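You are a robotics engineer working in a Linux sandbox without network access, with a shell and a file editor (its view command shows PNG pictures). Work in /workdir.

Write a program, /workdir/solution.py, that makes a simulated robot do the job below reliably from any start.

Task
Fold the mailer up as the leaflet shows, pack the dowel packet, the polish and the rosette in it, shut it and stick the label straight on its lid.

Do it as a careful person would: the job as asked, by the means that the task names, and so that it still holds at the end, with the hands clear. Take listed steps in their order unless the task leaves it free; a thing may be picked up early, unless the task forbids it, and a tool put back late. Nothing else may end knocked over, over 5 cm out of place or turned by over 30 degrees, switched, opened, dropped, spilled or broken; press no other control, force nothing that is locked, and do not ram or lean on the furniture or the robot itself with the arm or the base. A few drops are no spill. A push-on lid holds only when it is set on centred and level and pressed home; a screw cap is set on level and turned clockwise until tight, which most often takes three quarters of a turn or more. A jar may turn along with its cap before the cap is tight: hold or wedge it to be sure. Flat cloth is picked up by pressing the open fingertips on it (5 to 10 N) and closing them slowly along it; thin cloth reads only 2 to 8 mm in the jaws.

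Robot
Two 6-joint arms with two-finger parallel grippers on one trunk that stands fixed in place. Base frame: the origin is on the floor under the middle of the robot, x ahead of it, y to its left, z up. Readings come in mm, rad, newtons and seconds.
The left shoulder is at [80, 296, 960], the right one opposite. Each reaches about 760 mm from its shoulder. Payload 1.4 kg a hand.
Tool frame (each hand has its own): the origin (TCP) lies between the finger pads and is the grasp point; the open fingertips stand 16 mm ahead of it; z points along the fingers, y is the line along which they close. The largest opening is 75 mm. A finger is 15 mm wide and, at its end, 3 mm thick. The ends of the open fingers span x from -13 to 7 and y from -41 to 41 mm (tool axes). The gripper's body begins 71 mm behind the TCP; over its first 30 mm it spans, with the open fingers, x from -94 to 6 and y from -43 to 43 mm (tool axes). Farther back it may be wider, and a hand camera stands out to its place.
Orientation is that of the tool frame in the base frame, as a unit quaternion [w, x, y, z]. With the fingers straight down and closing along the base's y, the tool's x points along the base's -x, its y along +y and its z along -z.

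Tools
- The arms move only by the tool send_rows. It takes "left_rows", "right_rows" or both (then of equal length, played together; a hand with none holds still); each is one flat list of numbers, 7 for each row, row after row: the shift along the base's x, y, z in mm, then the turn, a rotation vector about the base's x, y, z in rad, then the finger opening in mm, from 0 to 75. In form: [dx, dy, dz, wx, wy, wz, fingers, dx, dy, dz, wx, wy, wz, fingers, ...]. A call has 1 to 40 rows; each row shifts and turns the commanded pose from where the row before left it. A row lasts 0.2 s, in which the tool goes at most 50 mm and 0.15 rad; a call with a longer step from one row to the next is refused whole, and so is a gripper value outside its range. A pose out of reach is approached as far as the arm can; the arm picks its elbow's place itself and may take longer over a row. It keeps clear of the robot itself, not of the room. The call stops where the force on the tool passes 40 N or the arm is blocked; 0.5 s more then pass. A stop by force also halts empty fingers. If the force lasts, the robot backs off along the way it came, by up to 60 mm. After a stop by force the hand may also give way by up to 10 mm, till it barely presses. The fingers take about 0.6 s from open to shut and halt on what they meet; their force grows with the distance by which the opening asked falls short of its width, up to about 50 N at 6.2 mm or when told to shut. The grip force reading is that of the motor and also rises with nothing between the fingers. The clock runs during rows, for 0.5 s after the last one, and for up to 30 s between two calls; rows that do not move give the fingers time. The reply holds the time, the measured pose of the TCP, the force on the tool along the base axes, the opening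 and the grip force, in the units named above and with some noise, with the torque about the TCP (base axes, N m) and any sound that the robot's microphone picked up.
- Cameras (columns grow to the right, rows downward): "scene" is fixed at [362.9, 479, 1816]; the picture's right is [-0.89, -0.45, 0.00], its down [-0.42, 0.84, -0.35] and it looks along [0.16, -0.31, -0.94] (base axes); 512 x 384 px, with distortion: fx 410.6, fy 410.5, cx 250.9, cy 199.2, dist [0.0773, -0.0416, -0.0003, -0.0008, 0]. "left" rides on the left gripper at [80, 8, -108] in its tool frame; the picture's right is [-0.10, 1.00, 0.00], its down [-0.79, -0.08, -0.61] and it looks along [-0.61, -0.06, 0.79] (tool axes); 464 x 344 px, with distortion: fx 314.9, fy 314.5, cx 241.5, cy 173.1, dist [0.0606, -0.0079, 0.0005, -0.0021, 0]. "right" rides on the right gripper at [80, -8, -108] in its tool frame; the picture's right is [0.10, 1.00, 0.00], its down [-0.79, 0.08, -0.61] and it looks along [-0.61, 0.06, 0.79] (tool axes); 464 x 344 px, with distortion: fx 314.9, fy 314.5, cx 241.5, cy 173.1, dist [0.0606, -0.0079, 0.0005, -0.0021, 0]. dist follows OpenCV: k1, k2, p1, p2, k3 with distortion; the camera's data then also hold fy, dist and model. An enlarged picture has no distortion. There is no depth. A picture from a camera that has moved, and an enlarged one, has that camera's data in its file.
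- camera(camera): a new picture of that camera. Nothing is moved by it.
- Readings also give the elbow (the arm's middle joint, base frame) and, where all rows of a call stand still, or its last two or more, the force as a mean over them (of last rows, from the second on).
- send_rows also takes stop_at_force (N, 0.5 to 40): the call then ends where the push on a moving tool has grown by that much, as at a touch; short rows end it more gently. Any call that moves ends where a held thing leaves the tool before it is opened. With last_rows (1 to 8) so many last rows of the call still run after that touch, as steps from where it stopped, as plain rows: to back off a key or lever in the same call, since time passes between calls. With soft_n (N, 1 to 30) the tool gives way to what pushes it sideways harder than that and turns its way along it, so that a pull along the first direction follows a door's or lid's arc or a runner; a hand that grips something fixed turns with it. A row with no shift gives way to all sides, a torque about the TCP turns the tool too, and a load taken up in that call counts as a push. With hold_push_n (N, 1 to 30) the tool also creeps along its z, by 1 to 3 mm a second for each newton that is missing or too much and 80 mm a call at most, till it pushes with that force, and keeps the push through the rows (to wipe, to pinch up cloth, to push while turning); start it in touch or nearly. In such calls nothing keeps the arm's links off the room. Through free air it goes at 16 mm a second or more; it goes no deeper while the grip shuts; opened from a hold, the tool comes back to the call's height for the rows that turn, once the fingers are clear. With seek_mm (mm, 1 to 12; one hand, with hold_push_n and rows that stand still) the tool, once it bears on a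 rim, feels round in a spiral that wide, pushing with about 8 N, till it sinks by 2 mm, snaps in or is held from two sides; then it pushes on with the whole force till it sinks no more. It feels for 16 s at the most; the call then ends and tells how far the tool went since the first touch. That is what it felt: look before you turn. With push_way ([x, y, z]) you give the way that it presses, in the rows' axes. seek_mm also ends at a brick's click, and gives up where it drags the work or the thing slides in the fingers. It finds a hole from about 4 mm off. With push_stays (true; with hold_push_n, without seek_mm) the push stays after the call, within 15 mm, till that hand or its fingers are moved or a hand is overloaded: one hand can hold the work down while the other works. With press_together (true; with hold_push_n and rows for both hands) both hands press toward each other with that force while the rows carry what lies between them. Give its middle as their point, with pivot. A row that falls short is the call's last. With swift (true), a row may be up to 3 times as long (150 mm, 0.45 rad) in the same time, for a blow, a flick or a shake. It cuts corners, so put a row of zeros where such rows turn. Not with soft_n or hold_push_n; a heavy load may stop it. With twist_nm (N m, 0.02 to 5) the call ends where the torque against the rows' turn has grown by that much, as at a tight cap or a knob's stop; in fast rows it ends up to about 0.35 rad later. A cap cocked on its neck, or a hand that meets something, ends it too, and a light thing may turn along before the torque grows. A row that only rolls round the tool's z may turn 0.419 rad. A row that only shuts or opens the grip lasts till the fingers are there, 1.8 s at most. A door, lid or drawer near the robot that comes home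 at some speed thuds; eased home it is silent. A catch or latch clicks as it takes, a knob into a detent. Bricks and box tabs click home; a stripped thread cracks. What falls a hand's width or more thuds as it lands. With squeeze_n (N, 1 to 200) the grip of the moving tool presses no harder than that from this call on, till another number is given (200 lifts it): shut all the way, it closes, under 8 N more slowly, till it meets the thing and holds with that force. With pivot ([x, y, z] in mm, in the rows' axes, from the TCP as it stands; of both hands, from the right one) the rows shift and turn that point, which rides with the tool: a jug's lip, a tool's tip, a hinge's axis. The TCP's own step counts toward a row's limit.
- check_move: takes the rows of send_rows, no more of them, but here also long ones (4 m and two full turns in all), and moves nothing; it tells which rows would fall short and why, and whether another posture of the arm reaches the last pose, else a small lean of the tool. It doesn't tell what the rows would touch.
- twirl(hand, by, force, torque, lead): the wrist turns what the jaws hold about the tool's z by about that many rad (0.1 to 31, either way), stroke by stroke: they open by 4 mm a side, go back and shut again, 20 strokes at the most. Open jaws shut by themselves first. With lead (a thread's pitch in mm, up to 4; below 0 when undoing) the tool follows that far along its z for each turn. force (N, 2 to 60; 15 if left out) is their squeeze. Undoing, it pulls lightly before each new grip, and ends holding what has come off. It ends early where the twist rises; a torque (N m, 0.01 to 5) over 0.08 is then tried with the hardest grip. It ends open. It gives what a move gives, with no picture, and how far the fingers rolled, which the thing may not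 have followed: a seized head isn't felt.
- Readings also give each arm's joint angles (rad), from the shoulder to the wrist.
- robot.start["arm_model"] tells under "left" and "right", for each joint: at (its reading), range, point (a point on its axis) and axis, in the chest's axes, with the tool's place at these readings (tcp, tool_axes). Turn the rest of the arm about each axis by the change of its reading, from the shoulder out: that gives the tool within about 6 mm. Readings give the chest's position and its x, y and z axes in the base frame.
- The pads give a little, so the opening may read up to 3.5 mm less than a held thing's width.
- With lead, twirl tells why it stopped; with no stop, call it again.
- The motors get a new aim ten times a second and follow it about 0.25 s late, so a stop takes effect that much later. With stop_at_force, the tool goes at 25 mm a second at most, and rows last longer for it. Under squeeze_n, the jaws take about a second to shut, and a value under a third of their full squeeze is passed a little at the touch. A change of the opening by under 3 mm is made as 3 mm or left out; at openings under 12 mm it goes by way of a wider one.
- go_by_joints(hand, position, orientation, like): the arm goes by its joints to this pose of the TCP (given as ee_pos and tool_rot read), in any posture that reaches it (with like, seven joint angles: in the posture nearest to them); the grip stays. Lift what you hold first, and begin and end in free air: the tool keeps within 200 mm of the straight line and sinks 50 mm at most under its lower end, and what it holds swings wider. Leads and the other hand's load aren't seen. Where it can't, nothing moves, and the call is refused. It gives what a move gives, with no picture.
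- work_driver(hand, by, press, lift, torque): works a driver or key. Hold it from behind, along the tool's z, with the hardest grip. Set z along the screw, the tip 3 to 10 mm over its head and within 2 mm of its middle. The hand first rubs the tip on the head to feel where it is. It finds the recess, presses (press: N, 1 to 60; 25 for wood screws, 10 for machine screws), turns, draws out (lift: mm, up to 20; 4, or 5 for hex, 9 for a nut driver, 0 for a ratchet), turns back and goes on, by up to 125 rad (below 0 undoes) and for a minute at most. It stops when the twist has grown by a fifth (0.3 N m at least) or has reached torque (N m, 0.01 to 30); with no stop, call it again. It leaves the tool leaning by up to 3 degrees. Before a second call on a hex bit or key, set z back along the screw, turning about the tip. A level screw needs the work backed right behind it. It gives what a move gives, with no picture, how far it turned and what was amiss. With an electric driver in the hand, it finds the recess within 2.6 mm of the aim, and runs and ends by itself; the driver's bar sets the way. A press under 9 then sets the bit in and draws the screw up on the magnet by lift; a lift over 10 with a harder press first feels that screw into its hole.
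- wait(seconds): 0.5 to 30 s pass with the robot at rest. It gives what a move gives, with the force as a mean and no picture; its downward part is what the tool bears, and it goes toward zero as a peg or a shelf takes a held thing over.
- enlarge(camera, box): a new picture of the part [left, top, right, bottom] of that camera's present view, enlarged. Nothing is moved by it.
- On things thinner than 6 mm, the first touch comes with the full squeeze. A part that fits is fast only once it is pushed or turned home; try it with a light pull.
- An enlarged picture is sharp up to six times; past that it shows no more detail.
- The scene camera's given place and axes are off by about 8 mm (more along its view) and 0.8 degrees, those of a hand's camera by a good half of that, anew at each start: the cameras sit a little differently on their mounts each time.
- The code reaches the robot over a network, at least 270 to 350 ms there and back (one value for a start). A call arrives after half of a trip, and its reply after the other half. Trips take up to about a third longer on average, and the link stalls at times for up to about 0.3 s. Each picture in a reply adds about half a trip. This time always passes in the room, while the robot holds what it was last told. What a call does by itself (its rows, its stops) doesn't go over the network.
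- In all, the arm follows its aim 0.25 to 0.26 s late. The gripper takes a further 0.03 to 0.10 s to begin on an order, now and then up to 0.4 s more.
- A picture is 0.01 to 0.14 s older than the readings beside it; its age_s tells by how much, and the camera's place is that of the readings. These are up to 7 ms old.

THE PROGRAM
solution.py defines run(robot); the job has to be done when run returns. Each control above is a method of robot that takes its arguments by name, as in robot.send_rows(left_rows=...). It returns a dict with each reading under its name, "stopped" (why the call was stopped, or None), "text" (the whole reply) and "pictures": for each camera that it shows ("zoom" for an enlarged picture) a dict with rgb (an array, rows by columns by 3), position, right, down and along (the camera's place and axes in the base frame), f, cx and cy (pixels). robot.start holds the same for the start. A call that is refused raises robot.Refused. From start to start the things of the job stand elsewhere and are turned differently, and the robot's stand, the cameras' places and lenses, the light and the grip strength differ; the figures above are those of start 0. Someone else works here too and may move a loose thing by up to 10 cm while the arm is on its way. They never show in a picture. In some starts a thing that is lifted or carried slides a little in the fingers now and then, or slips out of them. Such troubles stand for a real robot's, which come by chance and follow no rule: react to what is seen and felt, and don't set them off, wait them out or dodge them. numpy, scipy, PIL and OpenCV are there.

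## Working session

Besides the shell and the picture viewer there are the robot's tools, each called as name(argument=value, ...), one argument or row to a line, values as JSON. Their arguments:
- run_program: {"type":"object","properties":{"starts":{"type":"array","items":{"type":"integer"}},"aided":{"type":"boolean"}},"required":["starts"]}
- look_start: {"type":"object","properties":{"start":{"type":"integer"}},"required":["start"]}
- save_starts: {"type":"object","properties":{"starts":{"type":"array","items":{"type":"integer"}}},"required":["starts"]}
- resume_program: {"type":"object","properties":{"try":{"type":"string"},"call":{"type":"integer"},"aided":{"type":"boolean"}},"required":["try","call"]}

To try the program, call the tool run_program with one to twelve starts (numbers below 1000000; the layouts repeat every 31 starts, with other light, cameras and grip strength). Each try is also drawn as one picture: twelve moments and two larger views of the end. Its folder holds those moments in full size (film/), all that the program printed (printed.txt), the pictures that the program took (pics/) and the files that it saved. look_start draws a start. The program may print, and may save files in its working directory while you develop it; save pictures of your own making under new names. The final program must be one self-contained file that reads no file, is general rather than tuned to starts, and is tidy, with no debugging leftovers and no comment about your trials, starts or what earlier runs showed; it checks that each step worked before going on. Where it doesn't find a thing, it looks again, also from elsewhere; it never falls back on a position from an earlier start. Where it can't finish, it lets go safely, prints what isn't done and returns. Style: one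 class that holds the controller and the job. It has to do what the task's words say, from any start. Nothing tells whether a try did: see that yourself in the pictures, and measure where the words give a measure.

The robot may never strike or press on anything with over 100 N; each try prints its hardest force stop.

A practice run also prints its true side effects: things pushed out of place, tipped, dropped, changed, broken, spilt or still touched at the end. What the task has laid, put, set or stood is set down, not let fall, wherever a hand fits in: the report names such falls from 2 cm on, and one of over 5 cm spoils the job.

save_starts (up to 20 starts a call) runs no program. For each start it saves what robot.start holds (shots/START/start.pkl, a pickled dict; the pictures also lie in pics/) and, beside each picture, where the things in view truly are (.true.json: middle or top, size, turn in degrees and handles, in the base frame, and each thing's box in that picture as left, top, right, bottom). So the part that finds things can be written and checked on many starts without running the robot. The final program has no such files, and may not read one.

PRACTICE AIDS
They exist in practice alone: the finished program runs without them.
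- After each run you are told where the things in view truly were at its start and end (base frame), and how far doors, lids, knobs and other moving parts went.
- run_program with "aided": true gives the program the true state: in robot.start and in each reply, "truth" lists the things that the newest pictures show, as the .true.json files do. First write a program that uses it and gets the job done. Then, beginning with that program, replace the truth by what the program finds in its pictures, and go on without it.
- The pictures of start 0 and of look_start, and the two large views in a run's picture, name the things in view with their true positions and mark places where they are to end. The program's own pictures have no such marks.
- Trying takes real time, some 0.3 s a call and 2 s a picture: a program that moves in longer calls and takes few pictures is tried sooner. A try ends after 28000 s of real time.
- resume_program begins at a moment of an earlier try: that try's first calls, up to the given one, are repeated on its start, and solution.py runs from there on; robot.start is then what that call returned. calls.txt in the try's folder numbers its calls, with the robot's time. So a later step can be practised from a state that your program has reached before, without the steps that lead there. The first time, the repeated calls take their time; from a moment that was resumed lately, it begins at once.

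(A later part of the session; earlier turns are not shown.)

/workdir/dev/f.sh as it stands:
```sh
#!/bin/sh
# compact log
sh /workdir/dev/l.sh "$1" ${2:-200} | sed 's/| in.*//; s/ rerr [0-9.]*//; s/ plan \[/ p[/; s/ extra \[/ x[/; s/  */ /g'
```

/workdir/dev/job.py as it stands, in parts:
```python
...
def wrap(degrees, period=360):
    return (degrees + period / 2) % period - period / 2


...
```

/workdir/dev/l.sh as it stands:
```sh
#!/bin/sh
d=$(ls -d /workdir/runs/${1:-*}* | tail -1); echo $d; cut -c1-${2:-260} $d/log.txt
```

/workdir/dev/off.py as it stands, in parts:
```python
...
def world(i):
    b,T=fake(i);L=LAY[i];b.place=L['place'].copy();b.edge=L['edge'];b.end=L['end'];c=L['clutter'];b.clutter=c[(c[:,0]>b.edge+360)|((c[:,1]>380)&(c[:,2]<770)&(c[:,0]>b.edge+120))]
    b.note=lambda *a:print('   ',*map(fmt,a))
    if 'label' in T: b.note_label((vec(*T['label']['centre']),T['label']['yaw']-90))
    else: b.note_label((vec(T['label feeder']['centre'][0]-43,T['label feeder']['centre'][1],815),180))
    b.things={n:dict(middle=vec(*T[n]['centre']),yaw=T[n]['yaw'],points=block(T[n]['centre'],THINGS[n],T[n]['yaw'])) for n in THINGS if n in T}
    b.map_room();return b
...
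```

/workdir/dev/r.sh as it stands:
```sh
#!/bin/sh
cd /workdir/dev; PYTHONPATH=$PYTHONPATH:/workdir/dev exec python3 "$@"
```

```bash
cd /workdir/dev; sh f.sh 069 | grep -v "slid \|  *p\[" | cut -c1-210
```

```text
/workdir/runs/069_start20
[635] fold set the front wall upright 8.2
[635] plan right (1.5, 75, (45, 20), 15, -1) 8.2 [-174.3, -6.3, 6.1] [0.4, 0.2, -0.9] [0.5, -0.9, 0.0] 62.0 16.1
[637] refine left [1.5, 1.3, 1.6] 48.0 51
[639] hold l tipM [-177.9, -11.0, 3.5] err [-3.5, -4.8, -2.6] F [-0.8, -2.2, 21.0] g 61.4
[642] refine right [1.7, -1.6, -0.5] 97.0 143
[651] peek rfe=94 fw=92 lfe=92 bw=88 lwt=0 liw=0 lbe=88 lw=0 l=11 
[655] MARK done t 1779.4
[657] match 1 89.0 380.7 []
[657] seen [387.5, 58.7, -99.6] fw=83 bw=88 l=14 lfe=95 rfe=96 lbe=91 rbe=95 | true (([392.0, 60.0, 743.0], -99.0), ([388.0, 61.0, 742.0], -99.0)) 0.9
[657] MARK set the front wall upright t 1784.5
[657] fold lift the left outer wall 3.3
[657] plan left (3.0, -27, 24, -1) 3.3 [60.6, 7.7, 3.9] [-0.1, 0.3, -0.9] [0.2, -0.9, -0.4] 0.0 21.6
[660] refine right [2.0, 1.2, 0.9] 95.5 139
[662] hold r tipM [62.9, -1.2, -4.7] err [2.3, -8.9, -8.6] F [-1.3, -0.2, 21.8] g 0.0
[664] refine left [0.3, -1.1, -0.8] 99.2 149
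[667] touch l tipM [-171.8, -31.7, 4.2] err [0.3, -4.8, -1.8] F [1.1, -0.8, 8.1] g 69.4
[668] loaded l tipM [-167.1, -32.4, 3.9] err [0.0, -5.4, -0.4] F [-5.6, -0.4, 9.0] g 69.8
[669] up l tipM [-126.6, -36.2, 66.7] err [15.1, -9.2, -7.5] F [-0.9, 0.8, -1.4] g 69.4
[670] peek rfe=94 fw=83 lfe=92 rbe=93 bw=88 low=0 lwt=0 lw=0 
[673] MARK done t 1840.8
[676] match 1 88.0 376.1 ['left outer wall']
[678] match 2 83.0 274.2 []
[678] seen [387.5, 58.6, -99.6] fw=83 bw=88 l=14 lfe=92 rfe=97 lbe=91 rbe=95 | true fw=83 lfe=92 low=0 lwt=0 liw=-1 lbe=88 lw=0 l=11 (([392.0, 60.0, 743.0], -99.0), ([388.0, 61.0, 741.0], -99.0)) 3.7
[678] MARK lift the left outer wall t 1858.6
[678] fold lift the left outer wall 3.3
[678] plan left (3.0, -27, 24, -1) 3.3 [60.6, 7.7, 3.9] [-0.1, 0.3, -0.9] [0.2, -0.9, -0.4] 0.0 21.6
[682] refine right [1.6, 0.5, 0.9] 90.1 135
[684] hold r tipM [63.5, 1.0, -4.0] err [2.9, -6.7, -7.9] F [-1.5, -0.2, 21.4] g 0.0
[686] refine left [0.4, -1.2, -1.3] 103.2 150
[689] touch l tipM [-173.5, -32.9, 3.9] err [-1.4, -5.9, -2.1] F [0.6, -0.2, 8.0] g 69.4
[690] loaded l tipM [-168.8, -33.2, 3.3] err [-1.7, -6.2, -0.6] F [-6.2, -2.0, 9.3] g 70.1
[691] up l tipM [-136.0, -33.9, 66.6] err [5.6, -6.9, -7.2] F [-2.5, -0.7, -1.7] g 69.8
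[692] peek rfe=94 fw=83 rwt=0 lfe=92 rbe=93 bw=88 low=14 lwt=33 liw=14 
[695] MARK done t 1922.4
[698] match 1 89.4 380.4 ['left outer wall']
[700] match 2 78.0 231.2 []
[700] seen [387.2, 58.0, -99.4] fw=83 bw=88 l=13 lfe=93 rfe=97 lbe=90 rbe=96 low=5 | true fw=83 lfe=92 low=0 lwt=12 liw=0 lbe=88 lw=0 l=11 t=1 (([392.0, 60.0, 743.0], -99.0), ([388.0, 60.0, 741.0], -9
[700] MARK lift the left outer wall t 1941.2
[700] fold crease the left outer wall -4.2
[700] plan left (5.5, -24, 45, 35, -1) -4.2 [15.6, -1.3, 6.7] [-0.5, 0.2, -0.8] [0.2, -0.9, -0.3] 0.0 15.0
[704] refine right [4.2, 0.8, 1.0] 78.5 138
[706] hold r tipM [17.4, -10.3, -0.3] err [1.8, -9.1, -7.0] F [-0.6, 0.6, 14.8] g 0.0
[708] refine left [-1.4, -2.9, -1.2] 86.4 124
[720] MARK done t 2005.9
[723] match 1 86.8 346.4 ['left outer wall']
[725] match 2 84.5 456.9 []
[725] seen [388.2, 54.3, -99.1] fw=83 bw=87 l=12 lfe=94 rfe=97 lbe=90 rbe=95 low=27 lwt=16 liw=-1 | true fw=83 lfe=92 low=27 lwt=15 liw=1 lbe=88 lw=1 l=11 t=1 (([393.0, 56.0, 743.0], -98.0), ([389.0, 
[725] MARK crease the left outer wall t 2024.3
[725] fold crease the left outer wall 0.5
[725] plan left (4.5, -12, 45, 35, -1) 0.5 [15.6, -1.3, 6.7] [-0.5, 0.2, -0.8] [0.2, -0.9, -0.3] 0.0 15.0
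[729] refine right [3.7, 0.4, 0.8] 106.5 146
[731] hold r tipM [18.6, -7.6, 0.2] err [3.0, -6.3, -6.6] F [-0.5, -0.4, 14.8] g 0.0
[733] refine left [-1.3, -2.6, -0.8] 72.4 111
[754] peek rfe=94 fw=83 lfe=92 rbe=93 bw=86 low=19 lwt=76 liw=1 lw=1 
[756] MARK done t 2108.7
[759] match 1 89.8 356.2 ['left outer wall']
[761] match 2 81.9 423.5 []
[761] seen [388.7, 54.5, -99.1] fw=83 bw=86 l=13 lfe=94 rfe=97 lbe=91 rbe=95 low=19 lwt=73 liw=7 | true fw=83 lfe=92 bw=86 low=19 lwt=76 liw=1 lbe=88 lw=1 l=11 t=1 (([393.0, 56.0, 743.0], -98.0), ([38
[761] MARK crease the left outer wall t 2129.2
[761] fold lift the right outer wall None
[761] best 239.1 4 40
[761] target [463.7, 129.5, 245.9] ('right', 6, array([ 463.67954699, 129.4798529 , -114.14851022]))
[765] refine right [3.3, 0.4, 0.3] 93.1 140
[767] taken r tipM [29.5, -50.7, 36.4] err [-0.5, 0.9, 0.5] F [1.7, -1.8, 0.7] g 2.5
[774] match 1 83.2 406.4 []
[774] seen [462.8, 129.7, -113.8] fw=83 bw=79 l=11 lfe=95 rfe=98 lbe=91 rbe=95 low=20 lwt=72 liw=7 | true (([467.0, 132.0, 743.0], -113.0), ([463.0, 134.0, 741.0], -113.0)) 0.9
[774] MARK relocated t 2200.3
[774] fold lift the right outer wall 11.5
[774] plan right (0.0, 27, 0, -1) 11.5 [-19.3, -18.4, 5.9] [-0.1, 0.4, -0.9] [-1.0, -0.1, 0.0] 62.0 17.1
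[776] refine left [0.1, -2.3, -1.3] 131.0 180
[779] hold l tipM [-20.8, -26.6, 1.4] err [-1.5, -8.3, -4.6] F [1.0, -0.5, 21.5] g 62.0
[781] refine right [0.8, 1.6, 0.1] 74.0 108
[787] touch r tipM [176.5, -30.1, 1.0] err [4.3, -3.1, -2.2] F [-0.8, -0.6, 7.9] g 69.4
[788] loaded r tipM [165.3, -29.3, 3.3] err [-1.8, -2.3, 2.2] F [8.1, -0.2, 3.9] g 70.1
[789] up r tipM [123.7, -33.2, 69.3] err [-18.0, -6.2, -1.7] F [1.4, -0.6, -0.4] g 69.8
[790] peek rfe=94 fw=83 row=0 rwt=6 riw=-1 lfe=92 rbe=93 bw=78 lbe=88 
[793] MARK done t 2265.0
[795] match 1 87.1 416.2 ['right outer wall']
[797] match 2 80.0 395.9 []
[797] seen [463.1, 130.5, -113.9] fw=83 bw=80 l=11 lfe=95 rfe=96 lbe=91 rbe=95 low=20 row=3 lwt=72 liw=7 | true rfe=94 fw=83 row=0 rwt=6 riw=-1 rbe=93 bw=78 l=10 t=1 (([467.0, 133.0, 743.0], -113.0), 
[797] MARK lift the right outer wall t 2282.4
[797] fold lift the right outer wall 11.5
[797] plan right (0.0, 27, 0, -1) 11.5 [-19.3, -18.4, 5.9] [-0.1, 0.4, -0.9] [-1.0, -0.1, 0.0] 62.0 17.1
[800] refine left [0.6, -3.3, -1.2] 130.5 187
[802] hold l tipM [-20.8, -26.6, 1.2] err [-1.5, -8.2, -4.7] F [1.2, -0.1, 19.9] g 62.0
[804] refine right [0.3, 0.0, -0.2] 74.9 105
[808] touch r tipM [174.2, -31.9, 0.5] err [2.1, -4.9, -2.6] F [-0.9, -0.5, 7.4] g 69.4
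[809] loaded r tipM [164.8, -27.8, 3.0] err [-2.4, -0.8, 2.4] F [8.7, -0.4, 3.8] g 70.1
[810] up r tipM [131.5, -29.2, 67.4] err [-10.1, -2.2, -3.1] F [3.5, 0.2, -0.3] g 69.8
[811] peek rfe=94 fw=83 row=16 rwt=36 riw=13 lfe=92 rbe=93 bw=78 lbe=88 
[814] MARK done t 2352.8
[816] match 1 87.8 417.1 ['right outer wall']
[818] match 2 77.4 314.4 []
[818] seen [463.2, 131.2, -113.9] fw=83 bw=79 l=11 lfe=95 rfe=96 lbe=91 rbe=94 low=21 row=9 lwt=72 liw=6 | true rfe=94 row=1 rwt=14 riw=0 rbe=93 bw=78 l=10 t=1 (([467.0, 133.0, 743.0], -113.0), ([463.
[818] MARK lift the right outer wall t 2369.7
[818] fold crease the right outer wall 9.4
[818] plan right (2.5, 0, 45, -25, 1) 9.4 [-42.3, -8.3, 6.6] [0.1, 0.5, -0.9] [-1.0, 0.1, 0.0] 36.0 15.0
[821] refine left [-0.2, -3.4, -1.3] 129.3 191
[823] hold l tipM [-45.9, -15.4, 2.9] err [-3.5, -7.1, -3.7] F [0.5, -0.7, 18.8] g 36.0
[825] refine right [0.3, -0.5, 2.1] 69.7 125
[845] peek rfe=94 fw=82 row=30 rwt=58 riw=4 lfe=92 rbe=74 bw=81 low=19 lbe=88 
[847] MARK done t 2456.5
[849] match 1 78.8 347.4 ['right outer wall']
[851] match 2 79.6 325.5 []
[851] seen [463.2, 130.9, -113.8] fw=83 bw=82 l=13 lfe=95 rfe=96 lbe=91 rbe=78 low=22 row=31 lwt=72 rwt=61 liw=4 riw=3 | true rfe=94 fw=82 row=30 rwt=58 riw=4 rbe=74 bw=81 l=10 t=1 (([467.0, 133.0, 74
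[851] MARK crease the right outer wall t 2474.8
[851] fold roll the left outer wall -0.6
[851] plan left (3.5, -12, 45, 25, -1) -0.6 [26.5, 11.0, 8.0] [-0.3, 0.6, -0.7] [-0.9, -0.4, 0.0] 36.0 15.0
[855] refine right [-0.2, -2.2, -0.9] 111.2 208
[859] hold r tipM [28.1, 8.0, -0.4] err [1.6, -3.1, -8.4] F [-0.3, 1.3, 15.9] g 36.0
[861] refine left [0.5, 1.8, -1.3] 88.0 164
[876] pinched l tipM [-88.3, -16.8, 16.2] err [2.6, -4.8, -14.7] F [1.7, 2.1, -7.2] g 9.0
[877] peek rfe=94 fw=82 row=30 lfe=89 rbe=74 bw=82 low=89 lwt=70 liw=109 lbe=89 
[878] TEXT heard: click
[879] eased l tipM [-88.8, -18.0, 12.2] err [-0.3, -0.4, -1.6] F [-0.2, 0.4, 0.8] g 15.5
[880] peek rfe=94 fw=86 row=30 lfe=89 rbe=77 bw=86 low=89 lwt=86 liw=92 lbe=89 
[883] MARK done t 2571.1
[886] match 1 81.6 313.8 []
[886] seen [453.3, 131.0, -110.6] fw=87 bw=90 l=9 lfe=95 rfe=95 lbe=84 rbe=79 low=99 row=28 lwt=83 rwt=64 liw=101 riw=3 | true (([456.0, 133.0, 743.0], -110.0), ([452.0, 134.0, 741.0], -110.0)) 2.5
[886] MARK roll the left outer wall t 2583.1
[886] fold roll the right outer wall -8.8
[886] plan right (7.5, -24, 35, -35, -1) -8.8 [-23.6, 12.6, 8.0] [0.3, 0.7, -0.7] [-0.9, 0.4, -0.0] 0.0 15.0
[888] refine left [-0.1, -1.5, -2.5] 125.2 198
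[890] hold l tipM [-27.5, 5.3, 2.2] err [-3.8, -7.3, -5.9] F [0.7, -1.5, 17.7] g 0.0
[893] refine right [0.9, 0.5, -0.9] 75.3 130
[905] MARK done t 2652.1
[907] match 1 81.9 308.3 []
[907] seen [453.7, 131.3, -110.6] fw=87 bw=91 l=9 lfe=95 rfe=95 lbe=84 rbe=85 low=99 row=32 lwt=83 rwt=66 liw=102 riw=3 | true (([457.0, 133.0, 743.0], -110.0), ([453.0, 135.0, 741.0], -110.0)) 2.5
[907] MARK roll the right outer wall t 2659.8
```

```bash
cd /workdir/runs; for d in 05[0-9]* 06*; do f=$(ls -tr $d | head -1); echo $d $(stat -c %y $d/log.txt | cut -c12-19) $(head -1 $d/log.txt | cut -d' ' -f1) $(tail -1 $d/log.txt | cut -d' ' -f1) $(tail -1 $d/calls.txt | cut -c1-40); done; ls -l --time-style=full-iso 069*/st_657.pkl 069*/st_907.pkl; cd ../dev; sh f.sh 069 | awk -F'[][]' '($2>=708 && $2<=720)||($2>=893)' | cut -c1-200
```

```text
050_start20 09:41:05 [391] [486] 486 1272.7 s camera
051_start20 10:00:16 [486] 550 1448.9 s camera
052_start20 10:11:32 [504] [610] 610 1668.5 s camera
053_start20 10:28:53 [506] [641] 641 1743.8 s send_rows
054_start0 10:32:36 [2] [2] 262 112.1 s check_move
055_start20 10:44:37 [635] 654 1763.6 s send_rows
056_start0 10:48:26 [2] [2] 242 104.7 s check_move
057_start20 10:49:32 [635] 635 1716.8 s enlarge
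058_start20 10:58:59 [635] [740] 740 1986.1 s camera
059_start20 11:24:16 [740] [802] 802 2145.0 s enlarge
060_start20 11:32:30 [802] [846] 846 2254.5 s camera
061_start20 11:39:38 [846] [903] 903 2380.4 s camera
062_start20 11:47:59 [903] [961] 961 2561.1 s enlarge
063_start20 11:57:10 [961] [1036] 1036 2747.2 s camera
064_start20 12:13:08 [972] [1054] 1054 2835.3 s camera
065_start20 12:19:39 [972] [1062] 1062 2836.4 s camera
066_start20 12:25:51 [1026] [1059] 1059 2835.0 s camera
067_start20 12:33:52 [972] [1081] 1081 2857.5 s camera
068_start20 12:41:38 [1030] [1082] 1082 2863.8 s camera
069_start20 13:37:43 [635] [907] 907 2660.1 s enlarge
-rw-r--r-- 1 agent agent 2203383 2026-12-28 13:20:06.529784599 +0000 069_start20/st_657.pkl
-rw-r--r-- 1 agent agent 2204836 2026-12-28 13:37:43.663239779 +0000 069_start20/st_907.pkl
[708] refine left [-1.4, -2.9, -1.2] 86.4 124
[710] [0, 0, 5] p[0. 0. 0.] x[0. 0. 0.] l tipM [-198.2, -23.8, 2.8] err [-7.8, 0.2, -2.6] F [-3.1, -0.2, -0.1] g 0.0
[711] [3, 3, 13] p[0.1 0. 0.4] x[ 1.7 0.8 -0.2] l tipM [-195.2, -22.3, 10.6] err [-5.0, 1.7, -2.4] F [-4.3, 0.2, -0.9] g 0.0
[712] [5, 7, 24] p[0.5 0. 0.6] x[2.3 0.7 0.2] l tipM [-179.6, -20.9, 41.7] err [2.9, 3.1, 2.5] F [-1.8, 1.1, -1.4] g 0.0
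[713] [5, 7, 35] p[0.6 0. 0.5] x[ 1.3 -0.2 0.4] l tipM [-168.3, -24.5, 58.7] err [2.9, -0.5, 0.5] F [-2.7, 1.4, -1.6] g 0.0
[714] [5, 7, 47] p[0.7 0. 0.4] x[ 0.7 -0.5 0.6] l tipM [-153.0, -25.2, 74.4] err [2.6, -1.2, -0.1] F [-2.5, 2.8, -1.6] g 0.0
[715] [5, 7, 60] p[0.7 0. 0.2] x[ 0.2 -0.6 0.8] l tipM [-135.8, -24.6, 87.2] err [1.8, -0.6, 0.5] F [-1.8, 0.5, -0.4] g 0.0
[716] [5, 7, 74] p[0.8 0. 0.1] x[-0.1 -0.6 0.7] l tipM [-130.1, -25.4, 90.0] err [-13.6, -1.4, -4.7] F [-4.7, -1.3, -1.0] g 0.0
[717] [5, 6, 88] p[ 0.8 0. -0.1] x[2.4 0.2 0.3] l tipM [-124.8, -24.8, 88.5] err [-30.5, -0.8, -5.7] F [-10.8, -2.2, -1.0] g 0.0
[720] MARK done t 2005.9
[893] refine right [0.9, 0.5, -0.9] 75.3 130
[895] [25] p[ 0. -0. -0.1] x[0. 0. 0.] r tipM [105.9, -25.0, 34.1] err [-0.2, -1.0, -0.6] F [2.3, 0.8, 0.6] g 71.9
[896] [41] p[-0.2 0. 0.3] x[0. 0.2 0. ] r tipM [99.3, -24.5, 42.7] err [-0.0, -0.5, -5.2] F [0.7, 0.7, -1.4] g 71.9
[897] [57] p[-0.7 0. 0.4] x[ 0.9 -0.6 1.3] r tipM [90.1, -24.3, 54.7] err [0.9, -0.3, -3.1] F [1.1, 0.4, -1.8] g 71.9
[898] [72] p[-1.2 0. 0.4] x[ 1.1 -0.8 1.9] r tipM [80.7, -24.7, 62.3] err [1.0, -0.7, -0.8] F [0.8, 0.6, -2.1] g 72.2
[899] [88] p[-1.7 0. 0.1] x[ 0.9 -0.6 1.8] r tipM [68.7, -25.2, 66.3] err [-0.2, -1.2, 0.5] F [3.2, -0.2, -0.5] g 72.2
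[900] [89, 64, 3] p[-1.5 0. -0. ] x[ 0.7 -0.2 1.5] r tipM [71.9, -22.3, 78.8] err [-3.9, 1.7, 3.4] F [1.4, -0.1, -0.7] g 47.4
[901] [89, 67, 16] p[-1.6 0. -0.4] x[ 1.3 -0.8 1.6] r tipM [61.8, -23.9, 72.7] err [-11.2, 0.1, 17.2] F [2.3, 0.0, 3.1] g 50.2
[905] MARK done t 2652.1
[907] match 1 81.9 308.3 []
[907] seen [453.7, 131.3, -110.6] fw=87 bw=91 l=9 lfe=95 rfe=95 lbe=84 rbe=85 low=99 row=32 lwt=83 rwt=66 liw=102 riw=3 | true (([457.0, 133.0, 743.0], -110.0), ([453.0, 135.0, 741.0], -110.0)) 2.5
[907] MARK roll the right outer wall t 2659.8
```

```bash
cd /workdir/dev; cat > /tmp/l.py <<'EOF'
from off import *
for i in range(31):
    b=world(i)
    print(i,'edge',round(b.edge),'end',round(b.end),'blank',b.place.round().astype(int).tolist(),' '.join(f"{n[0]}{t['middle'][:2].round().astype(int).tolist()}" for n,t in b.things.items()),'label',b.label[0][:2].round().astype(int).tolist(),round(wrap(b.label[1])))
EOF
./r.sh /tmp/l.py
```

```text
0 edge 351 end -332 blank [442, 272, -89] d[528, -150] p[403, -51] r[433, -177] label [571, 46] 150
1 edge 240 end -348 blank [379, 299, -122] d[489, -181] p[289, 29] r[411, 48] label [530, -8] -160
2 edge 296 end -485 blank [449, 173, 31] d[486, -127] p[577, -267] r[497, -211] label [596, -130] -165
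3 edge 247 end -337 blank [510, 268, -115] d[416, -77] p[312, -64] r[365, -210] label [520, 20] 155
4 edge 251 end -493 blank [358, 164, -81] d[423, -262] p[312, -166] r[521, -19] label [533, -146] -162
5 edge 234 end -480 blank [376, 270, 148] d[448, -356] p[374, -182] r[472, -220] label [546, -169] -174
6 edge 346 end -379 blank [479, 314, -74] d[600, -232] p[555, -124] r[458, -257] label [646, -66] -166
7 edge 292 end -441 blank [378, 279, -87] d[465, -73] p[536, -162] r[645, -182] label [571, 14] 147
8 edge 298 end -474 blank [457, 168, -176] d[451, -295] p[580, -364] r[368, -238] label [565, -171] -176
9 edge 349 end -440 blank [497, 270, -110] d[436, -54] p[465, -309] r[579, -40] label [675, -72] 150
10 edge 190 end -414 blank [402, 280, -7] d[433, -173] p[339, -17] r[326, -126] label [412, 25] 177
11 edge 185 end -557 blank [466, 89, -127] d[456, -343] p[267, -242] r[278, -345] label [375, -181] 172
12 edge 280 end -401 blank [434, 270, -122] d[520, -202] p[445, -51] r[403, -236] label [590, -43] -156
13 edge 349 end -388 blank [466, 158, -70] d[433, -241] p[593, -209] r[488, -105] label [689, 54] 178
14 edge 345 end -344 blank [464, 343, -102] d[465, -183] p[407, 65] r[558, 75] label [643, 60] -157
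15 edge 299 end -399 blank [434, 345, 154] d[508, -231] p[417, -259] r[415, 15] label [596, -12] 172
16 edge 196 end -494 blank [445, 209, -136] d[304, -257] p[306, -358] r[253, -99] label [340, -133] -152
17 edge 399 end -686 blank [521, 286, -86] d[459, -54] p[529, -101] r[648, -33] label [745, -17] -148
18 edge 291 end -500 blank [450, 153, -80] d[656, -238] p[384, -311] r[382, -111] label [477, -132] -167
19 edge 295 end -496 blank [458, 162, -101] d[496, -379] p[410, -307] r[542, -204] label [528, -49] 142
20 edge 244 end -657 blank [452, 93, -108] d[427, -198] p[323, -365] r[418, -281] label [587, -159] -149
21 edge 344 end -453 blank [497, 197, -72] d[525, -164] p[439, -222] r[471, -72] label [624, -73] -171
22 edge 301 end -485 blank [505, 170, 159] d[417, -260] p[374, -143] r[642, -25] label [562, -177] 171
23 edge 242 end -388 blank [414, 219, -105] d[478, -183] p[430, -56] r[337, -178] label [542, -36] 164
24 edge 394 end -402 blank [480, 202, -91] d[597, -274] p[470, -72] r[588, -77] label [727, -40] -165
25 edge 262 end -670 blank [488, 314, 68] d[350, -192] p[409, -105] r[372, -21] label [558, 12] 148
26 edge 294 end -490 blank [459, 131, -45] d[472, -109] p[390, -149] r[388, -258] label [576, -131] -150
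27 edge 240 end -356 blank [386, 337, -83] d[474, -159] p[300, 80] r[367, -98] label [497, 44] -154
28 edge 292 end -345 blank [395, 268, -82] d[395, -216] p[432, -56] r[511, 61] label [633, 67] -153
29 edge 243 end -439 blank [415, 227, -104] d[345, -182] p[383, -37] r[463, -198] label [503, -4] 164
30 edge 297 end -436 blank [463, 231, -93] d[432, -64] p[417, -188] r[528, -118] label [577, 14] -179
```

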